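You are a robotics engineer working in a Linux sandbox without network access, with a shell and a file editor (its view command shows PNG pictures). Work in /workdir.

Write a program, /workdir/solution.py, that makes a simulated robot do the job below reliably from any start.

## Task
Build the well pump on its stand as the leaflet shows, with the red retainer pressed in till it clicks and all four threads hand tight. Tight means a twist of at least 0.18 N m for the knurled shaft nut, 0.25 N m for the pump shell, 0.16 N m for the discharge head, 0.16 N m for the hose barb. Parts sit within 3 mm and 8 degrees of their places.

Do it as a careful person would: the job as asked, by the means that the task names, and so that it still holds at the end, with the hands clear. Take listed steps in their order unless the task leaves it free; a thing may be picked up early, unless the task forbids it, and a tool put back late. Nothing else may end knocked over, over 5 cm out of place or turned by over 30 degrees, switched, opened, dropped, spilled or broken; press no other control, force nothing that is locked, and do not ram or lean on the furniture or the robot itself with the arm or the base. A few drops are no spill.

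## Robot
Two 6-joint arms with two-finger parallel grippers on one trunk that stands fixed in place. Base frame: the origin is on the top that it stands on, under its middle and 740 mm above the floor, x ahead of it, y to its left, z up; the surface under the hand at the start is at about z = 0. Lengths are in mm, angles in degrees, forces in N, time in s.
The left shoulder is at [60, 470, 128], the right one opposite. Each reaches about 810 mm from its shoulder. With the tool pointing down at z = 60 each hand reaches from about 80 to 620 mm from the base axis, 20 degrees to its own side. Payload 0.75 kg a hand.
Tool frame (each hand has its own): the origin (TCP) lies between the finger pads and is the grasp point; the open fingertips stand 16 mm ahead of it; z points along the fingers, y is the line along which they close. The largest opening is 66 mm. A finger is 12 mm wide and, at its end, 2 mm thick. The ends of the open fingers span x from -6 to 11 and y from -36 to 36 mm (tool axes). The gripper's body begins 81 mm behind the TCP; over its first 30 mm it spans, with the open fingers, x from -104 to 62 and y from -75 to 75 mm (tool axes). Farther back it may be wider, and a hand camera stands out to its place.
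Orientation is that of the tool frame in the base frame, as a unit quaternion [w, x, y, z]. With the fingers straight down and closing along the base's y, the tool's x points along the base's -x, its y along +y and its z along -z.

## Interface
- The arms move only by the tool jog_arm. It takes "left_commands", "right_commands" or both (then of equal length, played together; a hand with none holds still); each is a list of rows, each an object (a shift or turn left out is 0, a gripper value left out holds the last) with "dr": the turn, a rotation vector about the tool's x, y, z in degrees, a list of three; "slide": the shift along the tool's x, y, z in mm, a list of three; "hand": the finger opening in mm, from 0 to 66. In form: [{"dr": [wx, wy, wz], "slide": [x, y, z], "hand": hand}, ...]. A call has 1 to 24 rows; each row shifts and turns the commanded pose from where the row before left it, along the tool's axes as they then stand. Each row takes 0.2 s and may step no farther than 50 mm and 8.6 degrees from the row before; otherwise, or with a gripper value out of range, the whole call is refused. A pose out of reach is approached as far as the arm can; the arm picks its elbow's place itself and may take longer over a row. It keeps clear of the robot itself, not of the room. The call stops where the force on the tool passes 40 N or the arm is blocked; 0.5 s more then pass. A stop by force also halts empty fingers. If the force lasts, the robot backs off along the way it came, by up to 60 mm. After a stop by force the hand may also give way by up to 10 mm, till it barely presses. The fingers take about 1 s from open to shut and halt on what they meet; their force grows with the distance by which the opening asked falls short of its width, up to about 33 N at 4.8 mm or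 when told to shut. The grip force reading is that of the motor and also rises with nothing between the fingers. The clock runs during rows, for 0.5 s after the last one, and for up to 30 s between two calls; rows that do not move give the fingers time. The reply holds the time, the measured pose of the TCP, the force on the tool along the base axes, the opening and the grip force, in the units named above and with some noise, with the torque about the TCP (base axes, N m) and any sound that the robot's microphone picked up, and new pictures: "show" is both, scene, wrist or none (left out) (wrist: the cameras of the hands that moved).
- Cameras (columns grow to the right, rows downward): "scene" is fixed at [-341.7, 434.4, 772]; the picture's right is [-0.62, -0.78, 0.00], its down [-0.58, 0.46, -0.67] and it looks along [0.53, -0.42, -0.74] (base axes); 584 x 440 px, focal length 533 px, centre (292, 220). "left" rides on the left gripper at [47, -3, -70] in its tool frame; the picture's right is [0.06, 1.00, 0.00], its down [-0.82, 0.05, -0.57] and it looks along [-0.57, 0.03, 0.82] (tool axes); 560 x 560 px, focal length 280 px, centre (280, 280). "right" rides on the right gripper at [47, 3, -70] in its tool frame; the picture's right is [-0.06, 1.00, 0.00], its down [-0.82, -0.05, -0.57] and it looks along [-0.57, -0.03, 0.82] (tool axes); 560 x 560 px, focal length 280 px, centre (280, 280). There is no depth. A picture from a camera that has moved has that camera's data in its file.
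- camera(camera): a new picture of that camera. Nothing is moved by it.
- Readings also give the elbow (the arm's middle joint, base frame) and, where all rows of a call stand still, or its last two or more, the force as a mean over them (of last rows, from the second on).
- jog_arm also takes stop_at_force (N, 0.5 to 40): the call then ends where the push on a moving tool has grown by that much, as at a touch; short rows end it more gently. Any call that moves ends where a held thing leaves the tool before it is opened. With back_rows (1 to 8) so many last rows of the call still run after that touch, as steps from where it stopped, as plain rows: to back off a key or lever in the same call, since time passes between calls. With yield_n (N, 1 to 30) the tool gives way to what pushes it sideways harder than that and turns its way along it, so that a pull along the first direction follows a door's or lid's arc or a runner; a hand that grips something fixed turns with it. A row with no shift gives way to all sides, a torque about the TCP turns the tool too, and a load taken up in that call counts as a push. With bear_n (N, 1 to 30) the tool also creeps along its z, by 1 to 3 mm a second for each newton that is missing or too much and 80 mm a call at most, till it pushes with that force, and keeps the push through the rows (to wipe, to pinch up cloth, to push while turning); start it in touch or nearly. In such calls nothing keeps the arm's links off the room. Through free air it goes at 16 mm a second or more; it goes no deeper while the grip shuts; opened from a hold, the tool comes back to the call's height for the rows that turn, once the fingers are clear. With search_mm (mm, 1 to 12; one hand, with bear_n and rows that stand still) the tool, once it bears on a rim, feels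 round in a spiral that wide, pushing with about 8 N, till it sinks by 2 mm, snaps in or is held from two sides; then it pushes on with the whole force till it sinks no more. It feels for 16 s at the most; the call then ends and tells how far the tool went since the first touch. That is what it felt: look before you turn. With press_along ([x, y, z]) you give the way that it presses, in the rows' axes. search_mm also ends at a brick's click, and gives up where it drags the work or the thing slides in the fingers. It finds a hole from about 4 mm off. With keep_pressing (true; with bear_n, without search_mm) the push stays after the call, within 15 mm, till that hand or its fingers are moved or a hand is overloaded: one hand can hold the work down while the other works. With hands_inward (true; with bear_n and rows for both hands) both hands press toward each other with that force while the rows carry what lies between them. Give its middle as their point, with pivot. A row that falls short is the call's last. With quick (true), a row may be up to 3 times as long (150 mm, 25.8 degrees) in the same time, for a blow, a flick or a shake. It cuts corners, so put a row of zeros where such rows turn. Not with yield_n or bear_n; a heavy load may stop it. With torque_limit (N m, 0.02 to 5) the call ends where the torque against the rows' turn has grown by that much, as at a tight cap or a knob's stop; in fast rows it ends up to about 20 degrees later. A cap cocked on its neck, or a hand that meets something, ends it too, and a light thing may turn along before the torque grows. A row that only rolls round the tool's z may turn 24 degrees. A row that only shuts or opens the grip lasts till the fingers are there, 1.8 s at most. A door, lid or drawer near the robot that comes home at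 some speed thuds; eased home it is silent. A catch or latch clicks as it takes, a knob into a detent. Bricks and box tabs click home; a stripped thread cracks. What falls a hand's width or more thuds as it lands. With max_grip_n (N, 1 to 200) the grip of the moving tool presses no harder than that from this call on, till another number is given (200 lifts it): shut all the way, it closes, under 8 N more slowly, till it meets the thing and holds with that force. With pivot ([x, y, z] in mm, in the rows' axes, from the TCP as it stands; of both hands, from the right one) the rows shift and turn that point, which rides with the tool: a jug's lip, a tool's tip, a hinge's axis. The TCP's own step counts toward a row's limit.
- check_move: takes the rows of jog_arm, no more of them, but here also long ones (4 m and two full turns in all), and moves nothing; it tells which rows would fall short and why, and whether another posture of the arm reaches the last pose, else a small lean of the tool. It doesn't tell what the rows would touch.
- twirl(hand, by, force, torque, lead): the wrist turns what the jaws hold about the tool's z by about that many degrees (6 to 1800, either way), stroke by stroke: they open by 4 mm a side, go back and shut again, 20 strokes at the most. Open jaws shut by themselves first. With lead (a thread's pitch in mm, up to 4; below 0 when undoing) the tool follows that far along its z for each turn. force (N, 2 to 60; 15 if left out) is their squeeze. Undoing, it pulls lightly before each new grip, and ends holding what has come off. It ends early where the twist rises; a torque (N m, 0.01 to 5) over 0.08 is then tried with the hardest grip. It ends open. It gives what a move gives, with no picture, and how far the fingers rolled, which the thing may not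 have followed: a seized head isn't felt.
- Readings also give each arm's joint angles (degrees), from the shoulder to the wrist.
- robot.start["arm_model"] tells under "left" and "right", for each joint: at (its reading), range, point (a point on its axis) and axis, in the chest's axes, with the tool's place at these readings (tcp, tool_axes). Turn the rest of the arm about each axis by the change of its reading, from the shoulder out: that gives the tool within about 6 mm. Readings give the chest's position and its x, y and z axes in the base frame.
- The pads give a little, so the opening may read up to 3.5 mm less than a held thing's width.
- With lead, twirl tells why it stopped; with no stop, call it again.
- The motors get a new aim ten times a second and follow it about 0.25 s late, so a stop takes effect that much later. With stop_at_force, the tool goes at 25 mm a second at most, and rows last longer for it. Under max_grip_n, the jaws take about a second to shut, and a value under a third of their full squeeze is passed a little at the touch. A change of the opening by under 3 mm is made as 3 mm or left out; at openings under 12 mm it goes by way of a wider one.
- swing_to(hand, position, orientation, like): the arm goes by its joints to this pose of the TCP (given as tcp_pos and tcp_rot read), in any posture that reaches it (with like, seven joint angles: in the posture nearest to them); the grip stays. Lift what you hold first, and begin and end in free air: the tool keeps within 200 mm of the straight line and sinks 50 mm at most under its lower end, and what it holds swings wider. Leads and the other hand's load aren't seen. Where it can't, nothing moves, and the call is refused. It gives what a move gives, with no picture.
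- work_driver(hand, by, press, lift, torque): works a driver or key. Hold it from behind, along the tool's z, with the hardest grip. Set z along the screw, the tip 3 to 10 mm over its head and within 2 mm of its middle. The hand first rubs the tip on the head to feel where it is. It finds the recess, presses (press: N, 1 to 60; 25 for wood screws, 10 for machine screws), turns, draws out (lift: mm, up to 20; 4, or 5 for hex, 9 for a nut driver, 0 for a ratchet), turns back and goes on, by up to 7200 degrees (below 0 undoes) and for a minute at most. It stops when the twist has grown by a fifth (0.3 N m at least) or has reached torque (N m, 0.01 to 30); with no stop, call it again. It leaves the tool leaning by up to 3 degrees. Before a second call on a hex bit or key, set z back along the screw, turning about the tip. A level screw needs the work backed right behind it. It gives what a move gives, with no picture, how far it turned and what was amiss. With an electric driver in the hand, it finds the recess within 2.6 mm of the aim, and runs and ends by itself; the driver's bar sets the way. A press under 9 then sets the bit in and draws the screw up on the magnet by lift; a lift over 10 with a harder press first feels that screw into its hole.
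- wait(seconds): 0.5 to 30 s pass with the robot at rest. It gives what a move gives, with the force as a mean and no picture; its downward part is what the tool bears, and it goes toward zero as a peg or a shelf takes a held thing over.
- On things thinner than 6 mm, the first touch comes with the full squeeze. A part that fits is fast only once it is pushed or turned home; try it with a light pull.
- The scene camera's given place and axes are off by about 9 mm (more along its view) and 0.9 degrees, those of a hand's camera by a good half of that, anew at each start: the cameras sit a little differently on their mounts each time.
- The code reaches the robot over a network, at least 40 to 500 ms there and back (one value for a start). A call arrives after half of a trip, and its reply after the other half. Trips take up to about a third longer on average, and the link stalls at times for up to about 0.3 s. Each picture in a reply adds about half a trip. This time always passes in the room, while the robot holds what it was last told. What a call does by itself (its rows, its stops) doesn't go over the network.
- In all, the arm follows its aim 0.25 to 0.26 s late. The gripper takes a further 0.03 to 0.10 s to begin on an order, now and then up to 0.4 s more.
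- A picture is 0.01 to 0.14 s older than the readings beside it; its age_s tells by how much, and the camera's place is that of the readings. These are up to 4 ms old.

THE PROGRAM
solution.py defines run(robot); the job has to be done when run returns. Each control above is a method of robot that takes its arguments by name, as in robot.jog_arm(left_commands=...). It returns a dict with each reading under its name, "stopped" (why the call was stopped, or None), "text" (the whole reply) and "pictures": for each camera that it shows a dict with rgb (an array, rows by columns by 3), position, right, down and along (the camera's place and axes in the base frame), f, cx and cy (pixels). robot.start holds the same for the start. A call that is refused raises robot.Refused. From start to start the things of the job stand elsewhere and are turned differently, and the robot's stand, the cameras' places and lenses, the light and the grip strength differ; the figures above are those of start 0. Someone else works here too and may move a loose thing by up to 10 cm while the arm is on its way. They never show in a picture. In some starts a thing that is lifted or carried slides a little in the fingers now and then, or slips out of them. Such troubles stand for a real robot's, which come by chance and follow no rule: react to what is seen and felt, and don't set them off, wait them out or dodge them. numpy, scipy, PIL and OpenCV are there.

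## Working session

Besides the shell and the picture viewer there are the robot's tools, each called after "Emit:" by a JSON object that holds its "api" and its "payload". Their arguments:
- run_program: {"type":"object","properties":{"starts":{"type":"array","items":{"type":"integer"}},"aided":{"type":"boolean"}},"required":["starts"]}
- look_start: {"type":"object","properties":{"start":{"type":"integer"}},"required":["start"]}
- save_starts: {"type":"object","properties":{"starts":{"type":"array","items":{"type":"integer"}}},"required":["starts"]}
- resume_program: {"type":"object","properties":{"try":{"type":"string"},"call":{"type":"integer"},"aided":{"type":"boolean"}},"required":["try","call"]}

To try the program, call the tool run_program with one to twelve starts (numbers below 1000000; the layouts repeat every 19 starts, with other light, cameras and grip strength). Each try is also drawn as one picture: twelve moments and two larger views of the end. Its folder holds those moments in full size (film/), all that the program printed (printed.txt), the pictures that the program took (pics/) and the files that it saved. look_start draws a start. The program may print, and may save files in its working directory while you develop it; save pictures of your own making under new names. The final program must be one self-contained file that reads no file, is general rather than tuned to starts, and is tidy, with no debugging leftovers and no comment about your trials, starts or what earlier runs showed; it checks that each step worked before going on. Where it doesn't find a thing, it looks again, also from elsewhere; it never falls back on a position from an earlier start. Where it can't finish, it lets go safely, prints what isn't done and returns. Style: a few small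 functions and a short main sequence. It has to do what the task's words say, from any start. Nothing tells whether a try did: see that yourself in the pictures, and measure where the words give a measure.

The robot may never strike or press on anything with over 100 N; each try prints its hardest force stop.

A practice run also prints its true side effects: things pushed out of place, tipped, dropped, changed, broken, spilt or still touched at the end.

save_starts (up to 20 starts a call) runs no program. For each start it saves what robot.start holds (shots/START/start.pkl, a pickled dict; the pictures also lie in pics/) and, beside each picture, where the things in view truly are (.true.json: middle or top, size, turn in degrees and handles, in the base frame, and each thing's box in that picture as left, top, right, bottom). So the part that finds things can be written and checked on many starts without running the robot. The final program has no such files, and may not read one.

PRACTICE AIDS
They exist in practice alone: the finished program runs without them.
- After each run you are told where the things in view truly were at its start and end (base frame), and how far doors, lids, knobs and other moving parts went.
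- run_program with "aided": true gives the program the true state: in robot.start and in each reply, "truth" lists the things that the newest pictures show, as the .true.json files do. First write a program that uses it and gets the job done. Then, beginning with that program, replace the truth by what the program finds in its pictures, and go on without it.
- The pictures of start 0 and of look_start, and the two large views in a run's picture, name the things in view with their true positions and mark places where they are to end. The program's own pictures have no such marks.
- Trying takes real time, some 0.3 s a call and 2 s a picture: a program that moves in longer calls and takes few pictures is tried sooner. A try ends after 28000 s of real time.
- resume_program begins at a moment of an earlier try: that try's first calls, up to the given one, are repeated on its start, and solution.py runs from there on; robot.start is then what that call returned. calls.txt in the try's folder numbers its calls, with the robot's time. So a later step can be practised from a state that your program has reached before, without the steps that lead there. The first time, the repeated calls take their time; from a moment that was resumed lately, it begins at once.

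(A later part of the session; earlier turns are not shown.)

```bash
cd /workdir && cat src/f_find.py src/g_plan.py src/h_bench.py
```

```text
# ---------------------------------------------------------------- finding things

CELL = 2.0
TABLE = np.stack(np.meshgrid(np.arange(-110, 380, CELL), np.arange(-460, 460, CELL), 0.0, indexing='ij'), -1)[:, :, 0]
FOUND = 0.42    # the share of its edges from which a thing counts as found


def colours_at(views, points):
    """Each view's colours at the points, and how much it counts there: most from above."""
    colours, weights = [], []
    for view in views:
        pixels, sight = view.project(points), view.eye - points
        colours.append(sample(view.colour, pixels))
        weights.append(sample(view.clear, pixels) * np.maximum(sight[..., 2] / length(sight) - 0.45, 0) ** 2)
    return np.array(colours), np.array(weights)


def table_colour(views):
    colours, weights = colours_at(views, TABLE[35:195:4, 50:-50:4])
    return np.median(colours[weights > 0.02], axis=0)


def likeness(colours, colour):
    """Above 0 where colours, taken against the table's, are nearer to this colour than to the table's."""
    scale = np.array([0.5, 1, 1])
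    return np.clip((length(colours * scale) - 1.3 * length((colours - colour) * scale)) / length(colour * scale), -0.3, 1)


def likely_poses(kind, views, table, taken, count, lying=False):
    """The poses on the table, outside the taken circles, at which the colours are most like a part of this kind."""
    (inner, outer, height), shape = kind.top, kind.shape
    grid = np.dstack(np.mgrid[-50:51, -50:51]) * CELL
    if lying:
        height, turns = 1.5 * shape.radius, [turn(Z * yaw) for yaw in range(0, 180, 15)]
        attitudes = [T @ shift(Z * shape.radius) @ turn(Y * 90) @ shift(-Z * shape.height / 2) for T in turns]
        outside = [(abs(grid @ T[:2, :2]) - (shape.height / 2, 0.8 * shape.radius)).max(-1) for T in turns]
    else:
        attitudes, outside = [np.eye(4)], [np.where(length(grid) < inner, 1, length(grid) - outer)]
    colours, weights = colours_at(views, TABLE + Z * (height + 6))
    like = (likeness(colours - table, kind.colour) * weights).sum(0) / (weights.sum(0) + 0.02)
    masks = [(far <= 0, abs(far - 11) < 5) for far in outside]
    score = np.array([cv2.filter2D(like, -1, 1.3 * on / on.sum() - around / around.sum()) for on, around in masks])
    for place, reach in taken:
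        score[:, length(TABLE[..., :2] - place[:2]) < reach + 0.5 * outer] = -1
    for _ in range(count):
        attitude, row, column = np.unravel_index(score.argmax(), score.shape)
        if score.max() > 0.25:
            yield shift(TABLE[row, column] + 6 * Z) @ attitudes[attitude]
        score[:, length(TABLE - TABLE[row, column]) < outer + 12] = -1


def even_spots(views, table, middle):
    """Spots about a middle where a part can be set down, the evenest and nearest first."""
    colours, weights = colours_at(views, TABLE + 4 * Z)
    mosaic = ((colours - table) * weights[..., None]).sum(0) / (weights.sum(0)[..., None] + 1e-6)
    change = length(np.dstack(np.gradient(cv2.GaussianBlur(mosaic, (0, 0), 1.5), axis=(0, 1))))
    rough = cv2.dilate(change + (weights.sum(0) < 0.03), cv2.getStructuringElement(cv2.MORPH_ELLIPSE, (33, 33)))
    cost = (100 * rough + length(TABLE - middle) / 100)[::6, ::6].ravel()
    return TABLE[::6, ::6].reshape(-1, 3)[cost.argsort()[:300]]


def best_views(views, point, count=5):
    """The views that show a point unhidden and from nearest."""
    shown = [view for view in views if sample(view.clear, view.project(point + circle(12, 0, 8))[None]).mean() > 0.7]
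    return sorted(shown, key=lambda view: length(view.eye - point))[:count]


def locate(kind, T, views):
    """Fits a part that stands, leans or lies about at T. Returns its pose and the share of its edges that were found."""
    shape, lying = kind.shape, tilt_of(T) > 45
    views = best_views(views, apply(T, Z * (shape.height / 2 if lying else kind.top[2])))
    fits = []
    for tilt, count in ((0, 500), (28, 3000)):
        spread = [6, 6, 5 + shape.height / 8, 10 + tilt / 3, 10, 0] if lying else [6, 6, 5, tilt, tilt, 0]
        found = search(shape, T, views, spread, count=count + 3000 * lying)
        fits.append(refine(shape, found, views, [2, 2, 2, spread[3] / 4, spread[4] / 4, 0]))
    return max(fits, key=lambda fit: fit[1] + 0.03 * (tilt_of(fit[0]) < 0.1))


def end_for_end(kind, T):
    return T @ shift(Z * kind.shape.height) @ turn(X * 180)


def label_seen(T, views):
    """How much of the shell's teal label the views show at its upper end, less what they show at the lower one."""
    rings = np.array([circle(28, z, 90) for z in (*range(100, 140, 4), *range(20, 60, 4))])
    points, outward, seen = apply(T, rings), (rings * (1, 1, 0)) @ T[:3, :3].T, 0
    for view in views:
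        shown = (sample(view.clear, view.project(points)) > 0.9) & (((view.eye - points) * outward).sum(-1) > 0)
        if shown.any():
            colours = sample(view.colour, view.project(points))
            _, red, green = (colours - np.median(colours[shown], axis=0)).transpose(2, 0, 1)
            teal = shown & (red < -0.3) & (green - red > 0.3)
            seen += teal[:10].sum() - teal[10:].sum()
    dbg('label', seen)  #DBG
    return seen


def turned_to_socket(T, views):
    """An impeller's pose, turned so that its x axis points at a corner of its hexagonal hole."""
    socket, views = Wire(polygon(hexagon(12.1, 20), 10)), best_views(views, apply(T, 20 * Z)) or views
    poses = [T @ turn(Z * angle) for angle in range(0, 60, 10)]
    return max((refine(socket, each, views, [0.3, 0.3, 0.1, 0.1, 0.1, 5]) for each in poses), key=lambda fit: fit[1])[0]


def locate_stand(shape, place, views):
    """Fits the stand about at a place. Returns its pose and the share of its edges that were found."""
    views = best_views(views, place + 40 * Z, 6)
    plate = Wire(polygon(PLATE, 30))
    poses = [search(plate, shift(place) @ turn(Z * yaw), views, [15, 15, 2, 0, 0, 15], count=3000) for yaw in (0, 30, 60)]
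    T = max((refine(plate, each, views, [2, 2, 1, 0, 0, 2]) for each in poses), key=lambda fit: fit[1])[0]

    def lettering(side):
        colours, weights = colours_at(views, apply(side, np.mgrid[42:53, -28:29, 10:11][..., 0].T))
        weights = weights * (colours[..., 1] < 0.15)    # not the brass
        white = (colours[..., :2].sum(-1) * weights).sum((1, 2)) / (weights.sum((1, 2)) + 1e-9)
        return np.percentile(white[weights.sum((1, 2)) > 0.2 * weights.sum((1, 2)).max()], 30)

    sides = [T @ turn(Z * angle) for angle in range(0, 360, 90)]
    return refine(shape, max(sides, key=lettering), views, [2, 2, 2, 0.5, 0.5, 1])


def leaflet_surface(points):
    """Points all over the leaflet, which is the plane behind the parts that holds most of the given points."""
    points = points[(abs(points - (420, 0, 205)) < (190, 400, 195)).all(1)]
    a, b, c = points[CHANCE.integers(len(points), size=(3, 300))]
    normals = np.cross(b - a, c - a)
    near = abs(points @ normals.T - (a * normals).sum(1)) < 4 * length(normals)
    points = points[near[:, near.sum(0).argmax()]]
    plane = np.linalg.lstsq(np.c_[np.ones(len(points)), points[:, 1:]], points[:, 0], rcond=None)[0]
    low, high = np.percentile(points[:, 1], [0.5, 99.5])
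    y, z = (grid.ravel() for grid in np.mgrid[low - 30:high + 30:22j, 0:280:15j])
    return np.c_[plane[0] + plane[1] * y + plane[2] * z, y, z]


# ---------------------------------------------------------------- room to move

GRIPPER = np.array([[[-30, -80, -115], [30, 80, -76]], [[25, -14, -125], [62, 14, -68]],
                    [[-110, -32, -150], [-30, 32, -84]], [[-42, -45, -240], [42, 45, -115]]])    # boxes, tool frame
GRIPPER_CORNERS = np.array([[box[i, 0], box[j, 1], box[k, 2]] for box in GRIPPER for i, j, k in np.ndindex(2, 2, 2)])
WALL = 498    # the left elbow meets a wall beyond this y


def slack(arm, angles):
    """How many degrees a posture is from a joint's end, the wrist's dead point, full stretch and the wall."""
    elbow = arm.chain(angles)[0]
    return min(168 - abs(angles[[0, 3, 5]]).max(), 75 - angles[1], angles[2] - 14, 158 - angles[2],
               angles[4] - 14, 120 - angles[4], (WALL - elbow[1, 3]) / 5)


def room(arm, angles, opening, points, load=None):
    """How far the arm and its load keep from the points and the table, beyond what each of its parts needs."""
    elbow, wrist, T = arm.chain(angles)
    local = apply(inverse(T), points)
    local = local[length(local + 80 * Z) < 260]
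    body = np.maximum(GRIPPER[:, 0] - local[:, None], local[:, None] - GRIPPER[:, 1]).max(2)
    back, aside = 15.5 - local[:, 2], abs(local[:, 1]) - opening / 2
    fingers = np.max([abs(local[:, 0] - 3) - 5 - 0.3 * back, -aside, aside - 2 - 0.42 * back, -back, back - 92], axis=0)
    forearm = apply(inverse(wrist), points)
    forearm[:, 2] -= np.clip(forearm[:, 2], -arm.links[1], 0)
    gaps = [body.min(initial=99) - 6, fingers.min(initial=99) - 2, length(forearm).min() - 48,
            apply(T, GRIPPER_CORNERS)[:, 2].min() - 16]
    if load:
        shape, held = load.kind.shape, apply(inverse(load.pose), local)
        outside = [length(held[:, :2]) - shape.radius, -held[:, 2], held[:, 2] - shape.height]
        gaps.append(np.max(outside, axis=0).min(initial=99))
    return min(gaps)


def route(arm, goal, points):
    """A way from where the arm is to a posture, clear of the points: the direct one, or one by way of others."""
    start = arm.posture
    tips = np.vstack([PADS + 5 * Z] + ([arm.load.hull()] if arm.load else []))

    def clear(angles):
        return min(room(arm, angles, arm.width, points, arm.load), apply(arm.forward(angles), tips)[:, 2].min() - 8)

    ends = [(arm.forward(angles), clear(angles)) for angles in (start, goal)]
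    least = min(slack(arm, start), slack(arm, goal), 0) - 0.5

    def passable(angles, margin):
        away = [length(gap(end, arm.forward(angles))) for end, _ in ends]
        needed = min(margin, *(there - 2 + margin / 150 * far for (_, there), far in zip(ends, away)))
        return slack(arm, angles) >= least and clear(angles) >= needed

    for margin in (22, 15, 9):
        for attempt in range(250):
            stops = [start]
            for share in np.sort(CHANCE.uniform(-0.1, 1.1, min(attempt, 1 + attempt % 2)).clip(0, 1)):
                step = np.r_[CHANCE.normal(0, 0.4, 2), CHANCE.uniform(0, 1), CHANCE.normal(0, 0.06, 3)]
                between = arm.forward(start + share * (goal - start))
                stops.append(arm.solve(nudged(between, step * min(40 + 4 * attempt, 260))))
            legs = list(zip(stops, stops[1:] + [goal]))
            if all(passable(angles, margin) for angles in stops[1:]):
                if all(passable(angles, margin) for a, b in legs for angles in arm.sweep(b, a, fine=2)):
                    if attempt > 100 or margin < 22: dbg('route', margin, attempt)  #DBG
                    return [angles for a, b in legs for angles in arm.sweep(b, a) + [b]][:-1]
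    raise Trouble('there is no free way for the %s arm' % arm.side)


def awkwardness(arm, poses, opening, points, load=None):
    """What it costs to stand in each of these poses; infinite where the arm cannot."""
    cost = 0
    for T in poses:
        angles = arm.solve(T)
        free = slack(arm, angles)
        space = room(arm, angles, opening, points, load) if free > 0 else -1
        if space < 0:
            return np.inf
        cost = max(cost, 12 / (2 + space) + 20 / (3 + free) + (abs(angles[3]) + abs(angles[5])) / 200)
    return cost


# ---------------------------------------------------------------- the bench

# Views over the left half of the table (x, y, z, yaw, pitch); the right arm takes them mirrored.
TOUR = np.array([(200, 240, 250, 0, -10), (60, 185, 240, 0, -10), (110, 180, 222, -60, 0), (130, 180, 222, -135, -5),
                 (170, 130, 215, -115, 35), (190, 110, 215, -75, 20), (200, 120, 215, -35, 35), (220, 160, 215, 10, 10),
                 (180, 70, 225, -75, 35), (170, 230, 240, -45, -15)])
ELSEWHERE = np.array([(260, 250, 235, -100, -15), (240, 300, 235, -20, 0), (60, 250, 235, -120, -10)])
PARKED = (200, 260, 250, -30, 0)


def viewpoint(arm, x, y, z, yaw, pitch):
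    return tool([x, y * arm.sign, z], yaw * arm.sign, pitch)


def on_pump(arm, height, angle=0.0):
    return arm.stand @ shift(Z * height) @ turn(Z * angle)


def on_axis(arm, T):
    return length((inverse(arm.stand) @ T)[:2, 3]) < 15


def sits(arm, step, T, highest):
    """Whether a step's part at T stands straight on the pump, no higher than that. Small parts measure less well."""
    T, play = inverse(arm.stand) @ T, 2 if step.kind.shape.radius > 19 else 3.5
    return length(T[:2, 3]) < 2 * play and step.seat - play - 1 < T[2, 3] < highest + play and tilt_of(T) < 3 * play


class Bench:
    """What is known of the table: the loose parts, the stand, what is built on it, and the fixed things."""

    def __init__(self, robot):
        self.arms = [Arm(robot, 'right'), Arm(robot, 'left')]
        self.busy = self.arms[-1]    # the other arm is out of the way
        self.parts, self.done, self.pump = [], [], pump_shape([])
        self.mishaps = 0    # in the step at hand
        self.fixed = np.vstack([circle(r, z, 24) for r, z in ((50, 8), (50, 28), (50, 47), (45, 68), (33, 88), (33, 108))]
                               + [circle(24, z, 10) - X * 0.3 * (z - 110) for z in range(125, 480, 20)]
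                               + [circle(r, z, 30) + arm.shoulder * (1, 1, 0) for arm in self.arms
                                  for r, z in ((98, 15), (70, 45), (65, 75), (60, 110), (55, 145))])

    @property
    def todo(self):
        return LEAFLET[len(self.done):]

    def missing(self):
        """The kinds of the parts that are still needed and whose places are not known."""
        return list((Counter(step.kind for step in self.todo) - Counter(part.kind for part in self.parts)).elements())

    def on_pump(self):
        """The part that is on the pump but not yet done with, in a list."""
        return [part for part in self.parts if on_axis(self.busy, part.pose)][-1:]

    def placed(self, step):
        """Whether the step's part has got down the pump as far as it goes without a turn or a click."""
        return any(sits(self.busy, step, part.pose, step.rest) for part in self.on_pump())

    def nearer_arm(self):
        """The arm that reaches the top of the pump more easily."""
        return min(self.arms, key=lambda arm: length(arm.stand[:3, 3] - arm.shoulder) + 20 * (arm is not self.busy))

    def move_stand(self, change):
        for arm in self.arms:
            arm.stand = change @ arm.stand

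    def finish(self, step):
        self.parts.remove(*self.on_pump())
        self.done.append(step)
        self.pump = pump_shape(self.done)
        with suppress(Trouble):
            look_at_stand(self, self.busy, [self.busy.look()])

    def ranked(self, options):
        """Options in the order of their costs; after mishaps, those that are nearly as good get their turn."""
        return sorted(options, key=lambda option: option[0] + CHANCE.normal(0, 0.7 * self.mishaps))

    def obstacles(self, arm, without=None):
        """Points on everything that this arm has to keep clear of."""
        plate = np.mgrid[-60:61:20, -60:61:20, 10:11].reshape(3, -1).T
        return np.vstack([self.fixed, apply(arm.stand, np.vstack([self.pump.hull, plate]))]
                         + [part.hull() for part in self.parts if part is not without])

    def taken(self, arm):
        """The circles on the table where no further part can be."""
        return ([(np.zeros(3), 52), (arm.stand[:3, 3], 30)] + [(each.shoulder, 115) for each in self.arms]
                + [(apply(part.pose, Z * z), part.kind.shape.radius) for part in self.parts
                   for z in np.arange(10, part.kind.shape.height, 30)])

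    def travel(self, arm, T, **options):
        if arm is not self.busy:
            self.park()
            self.busy = arm
        arm.follow(route(arm, arm.solve(T), self.obstacles(arm)), **options)

    def park(self):
        self.travel(self.busy, viewpoint(self.busy, *PARKED))

    def shape_on_axis(self, step):
        """The shape of a step's part, as far as the pump lets it be seen."""
        cores = [profile - (0, step.rest) for profile in self.pump.profiles]
        return Shape(step.kind.shape.profiles, cores=cores)


def find_stand(bench, arm, views):
    for T in likely_poses(STAND, views, arm.table, [], 3):
        T, support = locate_stand(bench.pump, T[:3, 3] * (1, 1, 0), views)
        dbg('stand', T[:3, 3], yaw_of(T[:, 0]), support)  #DBG
        if support > FOUND:
            arm.stand = T
            return
    raise Trouble('the stand is not to be seen')


def look_at_stand(bench, arm, views):
    """Measures anew where the stand is, since it shifts a little as it is worked on."""
    close, wide = (refine(bench.pump, T, views, [2, 2, 0, 0, 0, 1])
                   for T in (arm.stand, search(bench.pump, arm.stand, views, [6, 6, 0, 0, 0, 8], count=800)))
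    T, support = wide if wide[1] > close[1] + 0.02 else close
    dbg('stand', gap(arm.stand, T)[[0, 1, 5]], support)  #DBG
    if support < 0.8 * FOUND:
        raise Trouble('the stand is not where it was')
    bench.move_stand(T @ inverse(arm.stand))


def find_parts(bench, arm, views, kinds):
    """Adds the missing parts of these kinds that the views show, standing or else lying."""
    for kind in (kind for kind in PLAINEST_FIRST if kind in kinds):
        for lying in (False, True):
            count = bench.missing().count(kind)
            for T in likely_poses(kind, views, arm.table, bench.taken(arm), count + 4, lying) if count else ():
                poses = [T, end_for_end(kind, T)] if lying else [T]
                T, support = max((locate(kind, each, views) for each in poses), key=lambda fit: fit[1])
                dbg('found' if support > FOUND else 'not', kind.name, T[:3, 3], tilt_of(T), support)  #DBG
                if support > FOUND and kind is SHELL:
                    label = label_seen(T, views)
                    if abs(label) > 8 or not lying:
                        bench.parts.append(Part(kind, end_for_end(kind, T) if label < -8 else T))
                elif support > FOUND:
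                    bench.parts.append(Part(kind, turned_to_socket(T, views) if kind is IMPELLER else T))
                if kind not in bench.missing():
                    break


def find_on_axis(bench, arm, views):
    """Adds the next part if it has come to rest on the pump, where it is most likely in its place."""
    step = bench.todo[0]
    shape, views = bench.shape_on_axis(step), best_views(views, on_pump(arm, step.rest)[:3, 3])
    heights = [step.rest, *np.arange(step.seat, max(step.gates) + 9, 10)]
    fits = [measure(shape, on_pump(arm, z), views, 6, 15) for z in heights]
    fits = [(support + 0.05 * sits(arm, step, T, step.rest), T) for T, support in fits
            if (inverse(arm.stand) @ T)[2, 3] > step.seat - 3]
    support, T = max(fits, key=lambda fit: fit[0], default=(0, None))
    if fits: dbg('on axis', (inverse(arm.stand) @ T)[:3, 3], tilt_of(T), support)  #DBG
    if support > FOUND + 0.02:
        bench.parts.append(Part(step.kind, turned_to_socket(T, views) if step.kind is IMPELLER else T))


def own_kinds(arm):
    return [step.kind for step in LEAFLET if step.kind.side == arm.side]


def survey(bench):
    """Each arm looks over its half of the table, calibrates itself, and finds the stand and the parts there."""
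    for arm in bench.arms:
        arm.go(shift([-20, 0, 25]) @ arm.pose, viewpoint(arm, *PARKED))
    for arm in bench.arms:
        shots = []
        for _ in range(3):
            for place in TOUR:
                arm.follow(arm.sweep(arm.solve(viewpoint(arm, *place))), look=True)
                shots = shots[-15:] + [arm.shot()]
            matches = feature_matches([picture for _, _, picture in shots])
            if calibrate(arm, shots, matches) and find_heading(arm, shots):
                break
        else:
            raise Trouble('the %s arm could not be calibrated' % arm.side)
        views = [View(arm, *shot) for shot in shots]
        arm.table = table_colour(views)
        arm.spots = even_spots(views, arm.table, np.array([200, 210 * arm.sign, 0]))
        bench.fixed = np.vstack([bench.fixed, leaflet_surface(triangulated(views, matches))])
        find_stand(bench, arm, views)
        find_parts(bench, arm, views, own_kinds(arm))
    for arm in bench.arms:
        if set(bench.missing()) & set(own_kinds(arm)):
            look_around(bench, arm)


def look_around(bench, arm):
    """Looks over the arm's half of the table again, from other places, and finds the things there anew."""
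    views = []
    for place in np.vstack([TOUR[:-1], ELSEWHERE]):
        T = viewpoint(arm, *place + CHANCE.uniform(-1, 1, 5) * (20, 20, 0, 15, 5) + (0, 0, 10, 0, 0))
        if awkwardness(arm, [T], FULL_OPEN + 20, bench.obstacles(arm)) < 5:
            bench.travel(arm, T, hand=FULL_OPEN, look=True)
            views.append(arm.look())
    try:
        look_at_stand(bench, arm, best_views(views, on_pump(arm, 60)[:3, 3]))
    except Trouble:
        before = arm.stand
        find_stand(bench, arm, views)
        for other in (other for other in bench.arms if other is not arm):
            other.stand = arm.stand @ inverse(before) @ other.stand
    for part in list(bench.parts):
        near = best_views(views, apply(part.pose, Z * part.kind.top[2]))
        if on_axis(arm, part.pose):
            bench.parts.remove(part)
        elif part.pose[1, 3] * arm.sign > -40 and len(near) > 1:
            part.pose, support = measure(part.kind.shape, part.pose, near, 4, 5)
            if support < FOUND:
                dbg('gone', part.kind.name, part.pose[:3, 3], support)  #DBG
                bench.parts.remove(part)
    if bench.todo[0].kind in bench.missing():
        find_on_axis(bench, arm, views)
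    find_parts(bench, arm, views, own_kinds(arm) + [bench.todo[0].kind])
```

```bash
cd /workdir && cat src/i_hand.py src/j_build.py
```

```text
# ---------------------------------------------------------------- taking and setting down

HOVER = 45.0    # how far over a part the hand looks at it
LIGHT, FIRM = 7.0, 27.0    # the push for what slides on, and for what is a tight fit


def opening_for(kind):
    return min(kind.waist[0] + 15, FULL_OPEN)


def grip_at(height, yaw, pitch):
    """The tool's pose in the frame of the part that it holds."""
    return tool(Z * height, yaw, pitch) @ shift(-PADS)


def hover(T):
    """The tool's pose from which its open fingers come down round a part."""
    up = Z - T[:3, 1] * T[2, 1]
    return shift(HOVER * up / length(up)) @ T


def over(arm, place, height):
    """The tool's pose when what it holds is that high over a place."""
    return shift(arm.stand[:3, 2] * height) @ place @ inverse(arm.load.pose)


def height_over(arm, place):
    return (arm.pose @ arm.load.pose - place)[:3, 3] @ arm.stand[:3, 2]


def holds(arm):
    return arm.load is not None and -6 < arm.width - arm.load.kind.waist[0] < 3


def grips_on(bench, part, height, pitches):
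    """The ways to take a part at this height of it: the cost, the arm, the yaw and the pitch."""
    rest_of_it = apply(part.pose, part.kind.shape.hull[part.kind.shape.hull[:, 2] > height + 25])
    for arm in bench.arms:
        points = np.vstack([bench.obstacles(arm, part), rest_of_it])
        for pitch in pitches:
            for yaw in range(0, 360, 10):
                T = part.pose @ grip_at(height, yaw, pitch)
                if abs(T[2, 1]) < 0.42 and T[2, 2] < -0.4:
                    cost = awkwardness(arm, [T, hover(T)], opening_for(part.kind), points) + 15 * abs(T[2, 1])
                    if cost < np.inf:
                        yield cost + 3 * (arm.side != part.kind.side), arm, yaw, pitch


def look_at(bench, arm, part, views):
    """Measures a part anew, with one more picture."""
    views.append(arm.look())
    shape = bench.shape_on_axis(bench.todo[0]) if on_axis(arm, part.pose) else part.kind.shape
    T, support = measure(shape, part.pose, views, 8, 8)
    dbg('look', part.kind.name, gap(part.pose, T), support)  #DBG
    if support < FOUND:
        raise Trouble('the %s is not where it was' % part.kind.name)
    part.pose = T


def pick(bench, arm, part, grip):
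    """Grips a part, and lifts it unless it sits on the pump."""
    kind, views, arm.heard = part.kind, [], ''
    dbg('pick', arm.side, kind.name, part.pose[:3, 3], tilt_of(part.pose), 'pitch', 180 - tilt_of(grip))  #DBG
    bench.travel(arm, hover(part.pose @ grip), hand=opening_for(kind), look=True)
    look_at(bench, arm, part, views)
    arm.go(hover(part.pose @ grip), part.pose @ grip, step=12, look=True)
    look_at(bench, arm, part, views)
    arm.trim(part.pose @ grip, PADS, (1.8, 1.8, 1.8))
    if kind is IMPELLER:
        T = turned_to_socket(part.pose, views)
        dbg('socket', wrap(turn_of(inverse(T) @ part.pose)[2], 60))  #DBG
        part.pose = T @ turn(Z * 60 * round(turn_of(inverse(T) @ part.pose)[2] / 60))
    arm.grip(0)
    dbg('gripped', arm.width, gap(arm.pose, part.pose @ grip))  #DBG
    arm.load = Part(kind, inverse(arm.pose) @ part.pose)
    arm.load.pose[1, 3] -= apply(arm.load.pose, apply(grip, PADS))[1]
    bench.parts.remove(part)
    if not holds(arm):
        raise Trouble('the fingers missed the %s' % kind.name)
    if not on_axis(arm, part.pose):
        arm.go(hover(arm.pose), step=15)


def look_at_load(arm):
    """Measures the part in the fingers anew. Returns the view with that part left out."""
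    view, load = arm.look(), arm.load
    if not holds(arm):
        raise Trouble('the %s has slipped out of the fingers' % load.kind.name)
    T, support = measure(load.kind.shape, view.tool @ load.pose, [view], 9, 20)
    dbg('load', gap(load.pose, inverse(view.tool) @ T), support, arm.width)  #DBG
    if support < 0.7 * FOUND:
        raise Trouble('the %s has slid in the fingers' % load.kind.name)
    load.pose = inverse(view.tool) @ T
    view.cover(apply(T, load.kind.shape.hull))
    return view


def press(arm, place, lowest, seat=-np.inf, tight=-np.inf):
    """Brings the held part down over a place, as far as the lowest height or till it stays. Returns its height.

    Short of its seat the push grows with what the part lags behind: up to a light one, or a firm one below tight.
    """
    force, height = 0.0, height_over(arm, place)
    while height > lowest + 1 and not arm.clicked:
        most, give = FIRM if height < tight else LIGHT, arm.give(arm.angles)[1]
        aim = max(height - np.clip((LIGHT + 2) * give, 5, 9), lowest)
        force = np.clip(force, 0, max(most + 2 - (height - aim) / give, 0))
        went_on = arm.feel(over(arm, place, aim), force)
        before, height = height, height_over(arm, place)
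        force += (height - aim) / give
        dbg('press', (inverse(place) @ arm.pose @ arm.load.pose)[:3, 3], gap(over(arm, place, height), arm.pose)[3:], force, arm.reply.get(arm.side + '_mean force'))  #DBG
        if not went_on or (before - height < 1 and (force > most or height < seat + 0.8)):
            break
    return height


def draw_back(arm):
    """Draws the open fingers back, as far as the arm can."""
    ways = [arm.pose @ shift(-Z * back) for back in (35, 25, 15, 5)]
    arm.go(next((T for T in ways if slack(arm, arm.solve(T)) > -4), ways[-1]), step=10, look=True)


def withdraw(arm, opening):
    arm.settle(5)
    arm.load = None
    arm.grip(opening)
    draw_back(arm)


def release(bench, arm, shape, *places):
    """Lets go, and measures where the part has come to rest: where it was held or at one of the places."""
    kind, places = arm.load.kind, (arm.pose @ arm.load.pose,) + places
    withdraw(arm, opening_for(kind))
    views = [arm.look()]
    T, support = max((measure(shape, place, views, 8, 15) for place in places), key=lambda fit: fit[1])
    dbg('released', kind.name, gap(places[-1], T), support)  #DBG
    if support < FOUND:
        raise Trouble('the %s has not stayed where it was put' % kind.name)
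    bench.parts.append(Part(kind, T))


def resting_place(bench, arm, load):
    """Where a held part can be set down with room round it: upright if the grip allows it, else lying."""
    shape, points = load.kind.shape, bench.obstacles(arm)
    square = turn(Z * (90 - yaw_of(load.pose[1, :3])))    # turns the fingers' closing line to y
    for lean in (0, 90, -90):
        attitude = turn(Y * lean) @ square
        hull = apply(attitude, shape.hull)
        attitude = shift(-np.r_[hull[:, :2].mean(0), hull[:, 2].min()]) @ attitude
        low = points[points[:, 2] < 120, :2]
        reach = (max(shape.radius, shape.height / 2) if lean else shape.radius) + 32
        for spot in [spot for spot in arm.spots if length(low - spot[:2]).min() > reach][:25]:
            places = [shift(spot) @ turn(Z * yaw) @ attitude for yaw in range(0, 360, 15)]
            costs = [awkwardness(arm, [shift(Z * z) @ place @ inverse(load.pose) for z in (0, HOVER)],
                                 opening_for(load.kind), points) for place in places]
            if min(costs) < 6:
                return places[np.argmin(costs)]
    return None


def set_down(bench, arm):
    """Sets the held part down on a free spot of the table."""
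    place = resting_place(bench, arm, arm.load)
    if place is None:
        raise Trouble('there is no place to set the %s down' % arm.load.kind.name)
    dbg('set down', place[:3, 3], tilt_of(place))  #DBG
    bench.travel(arm, over(arm, place, HOVER), look=True)
    look_at_load(arm)
    arm.go(over(arm, place, 25), step=8)
    press(arm, place, -8)
    release(bench, arm, arm.load.kind.shape)


def rearrange(bench, parts):
    """Takes one of the parts in whatever grip is possible, and sets it down where it is easier to take."""
    height = min(parts[0].kind.waist[1], 85)
    pitches = [*range(-60, 61, 10), -140, -130, 130, 140]
    options = [(cost + abs(pitch) / 20, part, arm, yaw, pitch) for part in parts
               for cost, arm, yaw, pitch in grips_on(bench, part, height, pitches)]

    @cache
    def can_be_set_down(arm, pitch):
        return resting_place(bench, arm, Part(parts[0].kind, inverse(grip_at(height, 0, pitch)))) is not None

    for _, part, arm, yaw, pitch in bench.ranked(options):
        if can_be_set_down(arm, pitch):
            pick(bench, arm, part, grip_at(height, yaw, pitch))
            look_at_load(arm)
            return set_down(bench, arm)
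    raise Trouble('the %s cannot be gripped' % parts[0].kind.name)


# ---------------------------------------------------------------- building

# Where a part that did not go on is tried next: shifts along x and y, and a turn.
TRIALS = [(0, 0, 0), (0, 0, 0), (1.2, 0, 5), (-1.2, 0, -5), (0, 1.2, 10), (0, -1.2, -10),
          (1.6, 1.6, 16), (-1.6, -1.6, -16), (1.6, -1.6, 24), (-1.6, 1.6, -24)]
STROKE = 320.0    # how far the hand turns a thread in one grip
ROLL_FRICTION = 0.16    # the most that the wrist's own friction adds to a twist's reading


def fitting(bench, arm, step, held, angles):
    """The best way to bring a held part down the pump: the cost, its turn about the axis, the height to let go at."""
    points, best = bench.obstacles(arm, *bench.on_pump()), (np.inf, 0, step.rest)
    for angle in angles:
        top = on_pump(arm, bench.pump.height + 12, angle) @ inverse(held)
        above, roll = awkwardness(arm, [top], opening_for(step.kind), points), abs(arm.solve(top)[3]) / 15
        for drop in range(0, step.drop + 1, 5):
            if above + roll + drop / 2 < best[0]:
                poses = [on_pump(arm, step.rest + drop + z, angle) @ inverse(held) for z in (-2, 25)]
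                cost = max(above, awkwardness(arm, poses, opening_for(step.kind), points)) + roll + drop / 2
                best = min(best, (cost, angle, step.rest + drop))
    return best


def fetch(bench, step):
    """Takes a part for the step in a grip with which it can be fitted. Returns the arm that holds it."""
    height = step.kind.waist[1]

    @cache
    def afterwards(arm, yaw, pitch):
        return fitting(bench, arm, step, inverse(grip_at(height, yaw, pitch)), range(0, 360, step.symmetry))[0] + pitch / 20

    for _ in range(4):
        parts = bench.on_pump() or [part for part in bench.parts if part.kind is step.kind]
        if not parts:
            raise Trouble('no %s is to be seen' % step.kind.name)
        options = [(cost + afterwards(arm, yaw % step.symmetry, pitch), part, arm, yaw, pitch)
                   for part in parts if tilt_of(part.pose) < 45
                   for cost, arm, yaw, pitch in grips_on(bench, part, height, (0, 10, 20, 30, 38, 45, 52))]
        for cost, part, arm, yaw, pitch in bench.ranked(options):
            if cost < (np.inf if bench.on_pump() else 30):
                dbg('fetch', cost)  #DBG
                pick(bench, arm, part, grip_at(height, yaw, pitch))
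                return arm
        rearrange(bench, parts)
    raise Trouble('the %s cannot be gripped as it has to be' % step.kind.name)


def look_at_work(bench, arm):
    """Measures the held part and the pump in one picture; only the shell leaves too little of the pump to see."""
    view = look_at_load(arm)
    if arm.load.kind is not SHELL:
        look_at_stand(bench, arm, [view])


def backs_off(arm, axis):
    """Lifts the held part a little, too weakly to lift the pump with it. Tells whether it came free."""
    arm.settle()
    start = height_over(arm, axis)
    for lift in (6.5, 9.5, 12):
        arm.feel(over(arm, axis, start + lift))
        dbg('back', height_over(arm, axis) - start, arm.reply.get(arm.side + '_mean force'))  #DBG
        if height_over(arm, axis) > start + 5:
            return True
    arm.settle()
    return False


def lower(arm, step, axis, gates, end):
    """Brings the held part down an axis, setting it right over each gate. Tells whether it got to the end."""
    for gate in sorted(gates, reverse=True):
        if press(arm, axis, gate + 12) > gate + 14:
            return False
        if height_over(arm, axis) > gate + 3:
            arm.go(over(arm, axis, gate + 6), step=5)
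            height = np.clip(height_over(arm, axis), gate + 4, gate + 8)
            arm.trim(over(arm, axis, height), arm.load.pose[:3, 3], (0.8, 0.8, 3))
    return press(arm, axis, end - 6 * (end == step.rest), step.rest, step.tight) < end + (2.5 if step.thread else 1.8)


def line_up(bench, arm, step):
    """Brings the held part over the pump, turned as suits the arm. Returns that turn and the height to let go at."""
    angle = None
    for _ in range(3):
        before, (cost, angle, end) = angle, fitting(bench, arm, step, arm.load.pose, range(0, 360, step.symmetry))
        dbg('fitting', cost, angle, end, arm.solve(over(arm, on_pump(arm, 0, angle), end)))  #DBG
        if cost == np.inf:
            raise Trouble('the %s sits badly in the fingers' % step.kind.name)
        if before is not None and abs(wrap(angle - before)) <= 10:
            break
        bench.travel(arm, over(arm, on_pump(arm, 0, angle), bench.pump.height + 12), look=True)
        look_at_work(bench, arm)
    return angle, end


def fit(bench, arm, step):
    """Brings the held part down the pump to its rest, and lets go. Where it catches, it is lifted and tried anew."""
    if on_axis(arm, arm.pose @ arm.load.pose):
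        now = turn_of(inverse(arm.stand) @ arm.pose @ arm.load.pose)[2]
        angle, end = now - wrap(now, step.symmetry), step.rest
        if height_over(arm, arm.stand) > step.tight - 4:
            backs_off(arm, on_pump(arm, 0, angle))
    else:
        angle, end = line_up(bench, arm, step)
    gates, freed, stuck = list(step.gates), 0, 0
    while freed < len(TRIALS) and stuck < 3:
        x, y, twist = TRIALS[freed]
        axis = shift([x, y, 0]) @ on_pump(arm, 0, angle + twist * (step.kind is IMPELLER))
        if lower(arm, step, axis, gates, end):
            return release(bench, arm, bench.shape_on_axis(step), on_pump(arm, step.rest, angle))
        caught = height_over(arm, axis)
        dbg('CAUGHT', caught, end)  #DBG
        if caught > step.tight and min(abs(caught - gate) for gate in gates) > 12:
            gates.append(caught)
        if backs_off(arm, axis):
            freed += 1
        else:
            stuck += 1
        look_at_work(bench, arm)
    raise Trouble('the %s does not go on' % step.kind.name)


def click_in(bench, step):
    """Presses the retainer home with the fingertips, one on either side of the poppet's stem."""
    if bench.busy.clicked:
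        return
    arm, held = bench.nearer_arm(), inverse(grip_at(step.kind.shape.height + 4.5, 0, 0))
    axis = on_pump(arm, 0, fitting(bench, arm, step, held, range(0, 360, 10))[1])
    above = shift(15 * Z) @ axis @ shift(Z * step.rest) @ inverse(held)
    bench.travel(arm, above, hand=22)
    arm.trim(above, PADS, (1.5, 1.5, 5))
    arm.load = Part(step.kind, held)
    press(arm, axis, step.seat - 9, tight=step.rest + 3)
    arm.load = None
    arm.go(shift(20 * Z) @ above, step=10)
    arm.grip(opening_for(step.kind))
    if not arm.clicked:
        raise Trouble('the retainer has not clicked')


def round_part(arm, step, height, roll=0.0, centre=0.0):
    """The tool's pose upright round a part at this height, with the last joint at roll and the axis at x = centre."""
    T = arm.stand @ tool(Z * (max(height, step.seat) + step.kind.waist[1] + PADS[2]), 0)
    return T @ turn(Z * (roll - arm.solve(T)[5])) @ shift(-X * centre)


def get_ready(arm, step, height, roll, centre=0.0):
    arm.roll(roll - arm.angles[5])
    arm.trim(round_part(arm, step, height, roll, centre), PADS * Z, (1.3, 1.3, 2.5))


def look_at_thread(bench, arm, step, height):
    """Measures the part on its thread, which also tells how far the stand has slid. Returns its height."""
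    (part,) = bench.on_pump()
    part.pose, support = measure(bench.shape_on_axis(step), on_pump(arm, max(height, step.seat)), [arm.look()], 8, 8)
    dbg('on thread', (inverse(arm.stand) @ part.pose)[:3, 3], tilt_of(part.pose), support)  #DBG
    if support < 0.8 * FOUND:
        raise Trouble('the %s is not on its thread' % step.kind.name)
    height = (inverse(arm.stand) @ part.pose)[2, 3]
    bench.move_stand(shift((part.pose - on_pump(arm, height))[:3, 3] * (1, 1, 0)))
    return height


def stroke(arm, step, height):
    """Turns the part by most of a turn in a light grip. Tells whether it ran freely all the way."""
    get_ready(arm, step, height, -STROKE / 2)
    arm.grip(0, force=15 if step.kind is NUT else 10)
    ran = arm.roll(STROKE, step.thread[0] * STROKE / 360, torque_limit=0.12)
    dbg('stroke', apply(inverse(arm.stand) @ arm.pose, PADS * Z), arm.angles[5], arm.width, arm.twist)  #DBG
    if not ran:
        arm.settle()
    arm.grip(opening_for(step.kind))
    return ran


def tighten(arm, step):
    """Turns the part on in small steps in a hard grip. Tells whether its twist got well over the one asked for."""
    wanted, twists, held = step.thread[1], [0], 0
    get_ready(arm, step, step.seat, -40, PADS[0])
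    arm.grip(0)
    arm.settle(5)   # pressed down, the stand does not turn along
    while held < 2.3 * wanted and len(twists) < 17:
        arm.roll(3.0 if step.kind is NUT else 1.5)
        twists.append(arm.twist)
        held = max(held, min(twists[-2:]))
        dbg('twist', arm.angles[5], arm.twist, arm.width)  #DBG
    arm.settle(3)
    arm.grip(opening_for(step.kind))
    return held > wanted + ROLL_FRICTION


def screw(bench, step):
    """Turns the part that rests on its thread down to its seat, stroke by stroke, and tightens it."""
    (part,), (pitch, _), arm = bench.on_pump(), step.thread, bench.nearer_arm()
    height = (inverse(bench.busy.stand) @ part.pose)[2, 3]
    bench.travel(arm, round_part(arm, step, height + 12), hand=opening_for(step.kind), look=True)
    height = look_at_thread(bench, arm, step, height)
    arm.go(round_part(arm, step, height), step=4)
    for _ in range(14):
        ran = stroke(arm, step, height)
        height -= ran * pitch * STROKE / 360
        if not ran or height < step.seat - 2 * pitch:
            get_ready(arm, step, height, -40, PADS[0])
            height = look_at_thread(bench, arm, step, height)
            if sits(arm, step, part.pose, step.seat) and tighten(arm, step):
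                return draw_back(arm)
    raise Trouble('the %s does not get tight' % step.kind.name)


def free_hand(bench):
    """Leaves the hand empty and clear of things: a held part is set down, unless it sits fast on the pump."""
    arm = bench.busy
    if not holds(arm):
        return withdraw(arm, min(max(arm.width, 25) + 15, FULL_OPEN))
    T = arm.pose @ arm.load.pose
    if on_axis(arm, T) and height_over(arm, arm.stand) < bench.pump.height + 5:
        axis = on_pump(arm, 0, turn_of(inverse(arm.stand) @ T)[2])
        if not backs_off(arm, axis):
            return release(bench, arm, bench.shape_on_axis(bench.todo[0]))
        arm.go(over(arm, axis, bench.pump.height + 12), step=8)
    set_down(bench, arm)


def recover(bench, step):
    """After a mishap: frees the hand and looks for the parts again, on the other side too if need be."""
    free_hand(bench)
    for arm in sorted(bench.arms, key=lambda arm: arm is not bench.busy):
        look_around(bench, arm)
        if step.kind not in bench.missing():
            break


def install(bench, step):
    """Does one step of the leaflet and checks it; after a mishap it is begun anew."""
    for bench.mishaps in range(7):
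        try:
            if bench.mishaps:
                recover(bench, step)
            if not bench.placed(step):
                fit(bench, fetch(bench, step), step)
            if not bench.placed(step):
                raise Trouble('the %s is not home' % step.kind.name)
            if step.kind is RETAINER:
                click_in(bench, step)
            if step.thread:
                screw(bench, step)
            return bench.finish(step)
        except Trouble as trouble:
            dbg('TROUBLE', trouble)  #DBG
            print('Trying again:', trouble)
    raise Trouble('the %s could not be fitted' % step.kind.name)


def run(robot):
    bench = Bench(robot)
    try:
        survey(bench)
        for step in LEAFLET:
            checkpoint(bench)  #DBG
            install(bench, step)
        bench.park()
        print('The pump is built.')
    except (Trouble, robot.Refused) as trouble:
        dbg('GAVE UP', trouble)  #DBG
        print('Stopped, as %s. Not done: %s.' % (trouble, ', '.join(step.kind.name for step in bench.todo)))
        for tidy_up in (lambda: free_hand(bench), bench.park):
            with suppress(Trouble, robot.Refused, AttributeError):
                tidy_up()
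```

```bash
cd /workdir && cat src/z_dev.py ep.py tw.py st.py; cat ctx.sh
```

```text
import pickle, traceback, time
np.set_printoptions(precision=2, suppress=True, linewidth=220)
class Log:
    def __init__(s, robot):
        s._r = robot; s.start = robot.start; s.Refused = robot.Refused; s.calls = [('start', {}, robot.start)]
    def __getattr__(s, n):
        f = getattr(s._r, n)
        def g(**k):
            r = f(**k); s.calls.append((n, k, r)); return r
        return g
_LOG = {'robot': None, 'lines': [], 'data': []}
def dbg(*a):
    r = _LOG['robot']
    head = '' if r is None else '%d %.0fs ' % (len(r.calls) - 1, next(c[2]['time'] for c in r.calls[::-1] if 'time' in c[2]))
    line = head + ' '.join(('%.2f' % x if isinstance(x, (float, np.floating)) else ' '.join(str(x).split())) for x in a)
    if r is None:
        if _LOG.get('echo', True): print(line)
    else: _LOG['lines'].append(line)
def keep(*a):
    r = _LOG['robot']
    if r is not None: _LOG['data'].append((len(r.calls) - 1,) + a)
def logged(main):
    def run(robot):
        robot = _LOG['robot'] = Log(robot); _LOG['lines'].clear(); _LOG['data'].clear(); keep('offset', OFFSET)
        try: main(robot)
        except Exception:
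            dbg(traceback.format_exc()); print(traceback.format_exc()[-200:])
        finally:
            open('dbg.txt', 'w').write('\n'.join(_LOG['lines']) + '\n')
            pickle.dump(robot.calls, open('log.pkl', 'wb')); pickle.dump(_LOG['data'], open('data.pkl', 'wb'))
    return run
def checkpoint(bench, name=None):
    name = name or 's%d' % len(bench.done)
    kinds = {id(v): k for k, v in globals().items() if isinstance(v, Kind)}
    def arm(a):
        d = {k: v for k, v in vars(a).items() if k not in ('robot', 'reply', 'load')}
        d['load'] = a.load and (kinds[id(a.load.kind)], a.load.pose)
        return d
    state = dict(arms=[arm(a) for a in bench.arms], parts=[(kinds[id(p.kind)], p.pose) for p in bench.parts],
                 done=len(bench.done), busy=bench.arms.index(bench.busy), fixed=bench.fixed)
    keep('state', name, pickle.dumps(state)); dbg('=====', name, bench.todo[0].kind.name if bench.todo else '')
def restore(robot, blob):
    state, g = pickle.loads(blob), globals()
    if 'built' in state:
        state = dict(arms=[state['right'], state['left']], parts=state['parts'], done=len(state['built']), fixed=state['rest']['fixed'],
                     busy=int(len(state['built']) in range(2, 12)))
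        for d in state['arms']: d.update(push=np.zeros(6), heard='', spots=np.array([[x, y * d['sign'], 0.] for x in (130, 190) for y in (260, 200)]))
    bench = object.__new__(Bench); bench.fixed = state['fixed']; bench.arms = []; bench.mishaps = 0
    for d in state['arms']:
        a = object.__new__(Arm); vars(a).update(d); a.robot = robot; a.reply = {}
        a.load = a.load and Part(g[a.load[0]], a.load[1]); bench.arms.append(a)
    bench.parts = [Part(g[k], T) for k, T in state['parts']]; bench.busy = bench.arms[state['busy']]
    bench.done = LEAFLET[:state['done']]; bench.pump = pump_shape(bench.done)
    return bench
RESUME = None
OFFSET = 0
LAST = 99
_full_run = run
def run(robot):
    if not RESUME and LAST == 99: return _full_run(robot)
    bench = restore(robot, RESUME[1]) if RESUME else Bench(robot)
    if not RESUME: survey(bench)
    for step in bench.todo:
        checkpoint(bench)
        if len(bench.done) >= LAST: return
        install(bench, step)
    checkpoint(bench); bench.park()
"""ep.py RUN name lo hi: compact episode: one line per call"""
import pickle,sys,re,numpy as np
run,name=sys.argv[1:3];lo,hi=map(int,sys.argv[3:5])
L=pickle.load(open(run+'/log.pkl','rb'));lines={}
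for l in open(run+'/dbg.txt'):
    w=l.split(None,2);i=int(w[0])
    if lo<=i<=hi:
        t=re.sub(r'-?\d+\.\d*',lambda m:'%.1f'%float(m[0]) if abs(float(m[0]))>1 or ' press' in l or ' trim' in l else m[0],w[2].strip()).replace('[ ','[').replace(' ]',']')
        if t.startswith('press'):
            p=re.findall(r'\[([^\]]*)\]',t);t='press [%s] F%s Fz%s'%(p[0],t.split(']')[2].split()[0],p[2].split(',')[-1] if len(p)>2 else '')
        if t.startswith('trim'): t=t.split(']')[0]+']'
        lines.setdefault(i,[]).append(t[:80])
last=None
for i in range(lo,hi+1):
    T=L[i][2].get('truth',[]);st=[t for t in T if t['name']=='pump stand'];t=[t for t in T if name in t['name']];s=''
    if t and st:
        t=min(t,key=lambda t:abs(t['centre'][0]-st[0]['centre'][0])+abs(t['centre'][1]-st[0]['centre'][1])-t['centre'][2])
        s='T(%g %g z%g t%s)'%(t['centre'][0]-st[0]['centre'][0],t['centre'][1]-st[0]['centre'][1],t['centre'][2]-t['size'][2]/2,t.get('tilt'))+(' st t%s'%st[0]['tilt'] if st[0].get('tilt') else '')
    if i in lines or s!=last: print(i,s if s!=last else '','; '.join(lines.get(i,[])))
    last=s
from cmds import *
for run in sys.argv[1:]:
    L=pickle.load(open(run+'/log.pkl','rb'));calls=[int(l.split()[0]) for l in open(run+'/dbg.txt') if ' twist ' in l]
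    groups=np.split(np.array(calls),np.where(np.diff(calls)>1)[0]+1)
    for g in groups:
        side='left' if 'left_commands' in L[g[0]][1] else 'right';arm=Arm(FakeRobot(L[0][2]),side)
        print(run[5:],side,g[0]);q0=None;c=0;rows=[]
        for i in range(g[0]-3,g[-1]+1):
            r=L[i][2];arm.read(r);q0=arm.angles[5] if q0 is None else q0
            if i>=g[0]: c+=sum(x.get('dr',[0,0,0])[2] for x in L[i][1][side+'_commands'])
            T={t['name']:t['yaw'] for t in r.get('truth',[])}
            rows.append([c,arm.angles[5]-q0,r[side+'_ft_torque'][2]*100,r[side+'_contact_force'][2]])
        for n,x in zip(('cmd','q','T','Fz'),np.array(rows).T): print('  %3s'%n,' '.join('%5.1f'%v if n in'q' else '%5.0f'%v for v in x))
"""st.py RUNNO: per start: step times, catches, twists, low supports"""
import sys,re,glob
for f in sorted(glob.glob('runs/%s_start*/dbg.txt'%sys.argv[1]),key=lambda f:int(re.search(r'start(\d+)',f)[1])):
    step='';ev=[];tw={};low={};t0=0;times=[];fmax={};prev=None
    for l in open(f):
        w=l.split()
        if len(w)<3: continue
        if w[2]=='=====': step=w[3];t=int(w[1][:-1]);times.append(t-t0);t0=t
        if w[2] in('CAUGHT',): ev.append('%s@%s C%s'%(step,w[0],w[3]))
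        if w[2]=='CUT' and 'torque' not in l: ev.append('%s@%s CUT'%(step,w[0]))
        if w[2]=='TROUBLE': ev.append('%s@%s T:%s'%(step,w[0],' '.join(w[4:])[-34:]))
        if w[2]=='set': ev.append('%s@%s set'%(step,w[0]))
        if w[2]=='SOUND': ev.append(w[3])
        if w[2]=='twist': tw.setdefault(step,[]).append(float(w[4]))
        if w[2]=='press':
            z=float(re.findall(r'\[([^\]]*)\]',l)[0].split()[2]);F=float(l.split(']')[2].split()[0])
            if prev and prev-z>5 and step in('s1','s3','s5','s7','s9'): fmax[step]=max(fmax.get(step,0),F)
            prev=z
        if w[2] in('look','load','stand','released'):
            s=float(l.split(']')[-1].split()[0])
            if s<low.get(w[2],(9,))[0]: low[w[2]]=(s,step+'@'+w[0])
    print(f.split('/')[1],'| twist',{k:'%.2f/%d'%(v[-1],len(v)) for k,v in tw.items()},'| slide',[round(v) for v in fmax.values()],'|',' '.join('%s %.2f %s'%(k,*v) for k,v in low.items()))
    print('    ','; '.join(ev))
    if '-t' in sys.argv: print('    ',times)
#!/bin/bash
# ctx.sh RUNDIR [before] [max]
grep -v -E " (trim|twist) " $1/dbg.txt | grep -B${2:-3} -m${3:-3} -E "TROUBLE|GAVE|Traceback" | cut -c1-${4:-150}
```

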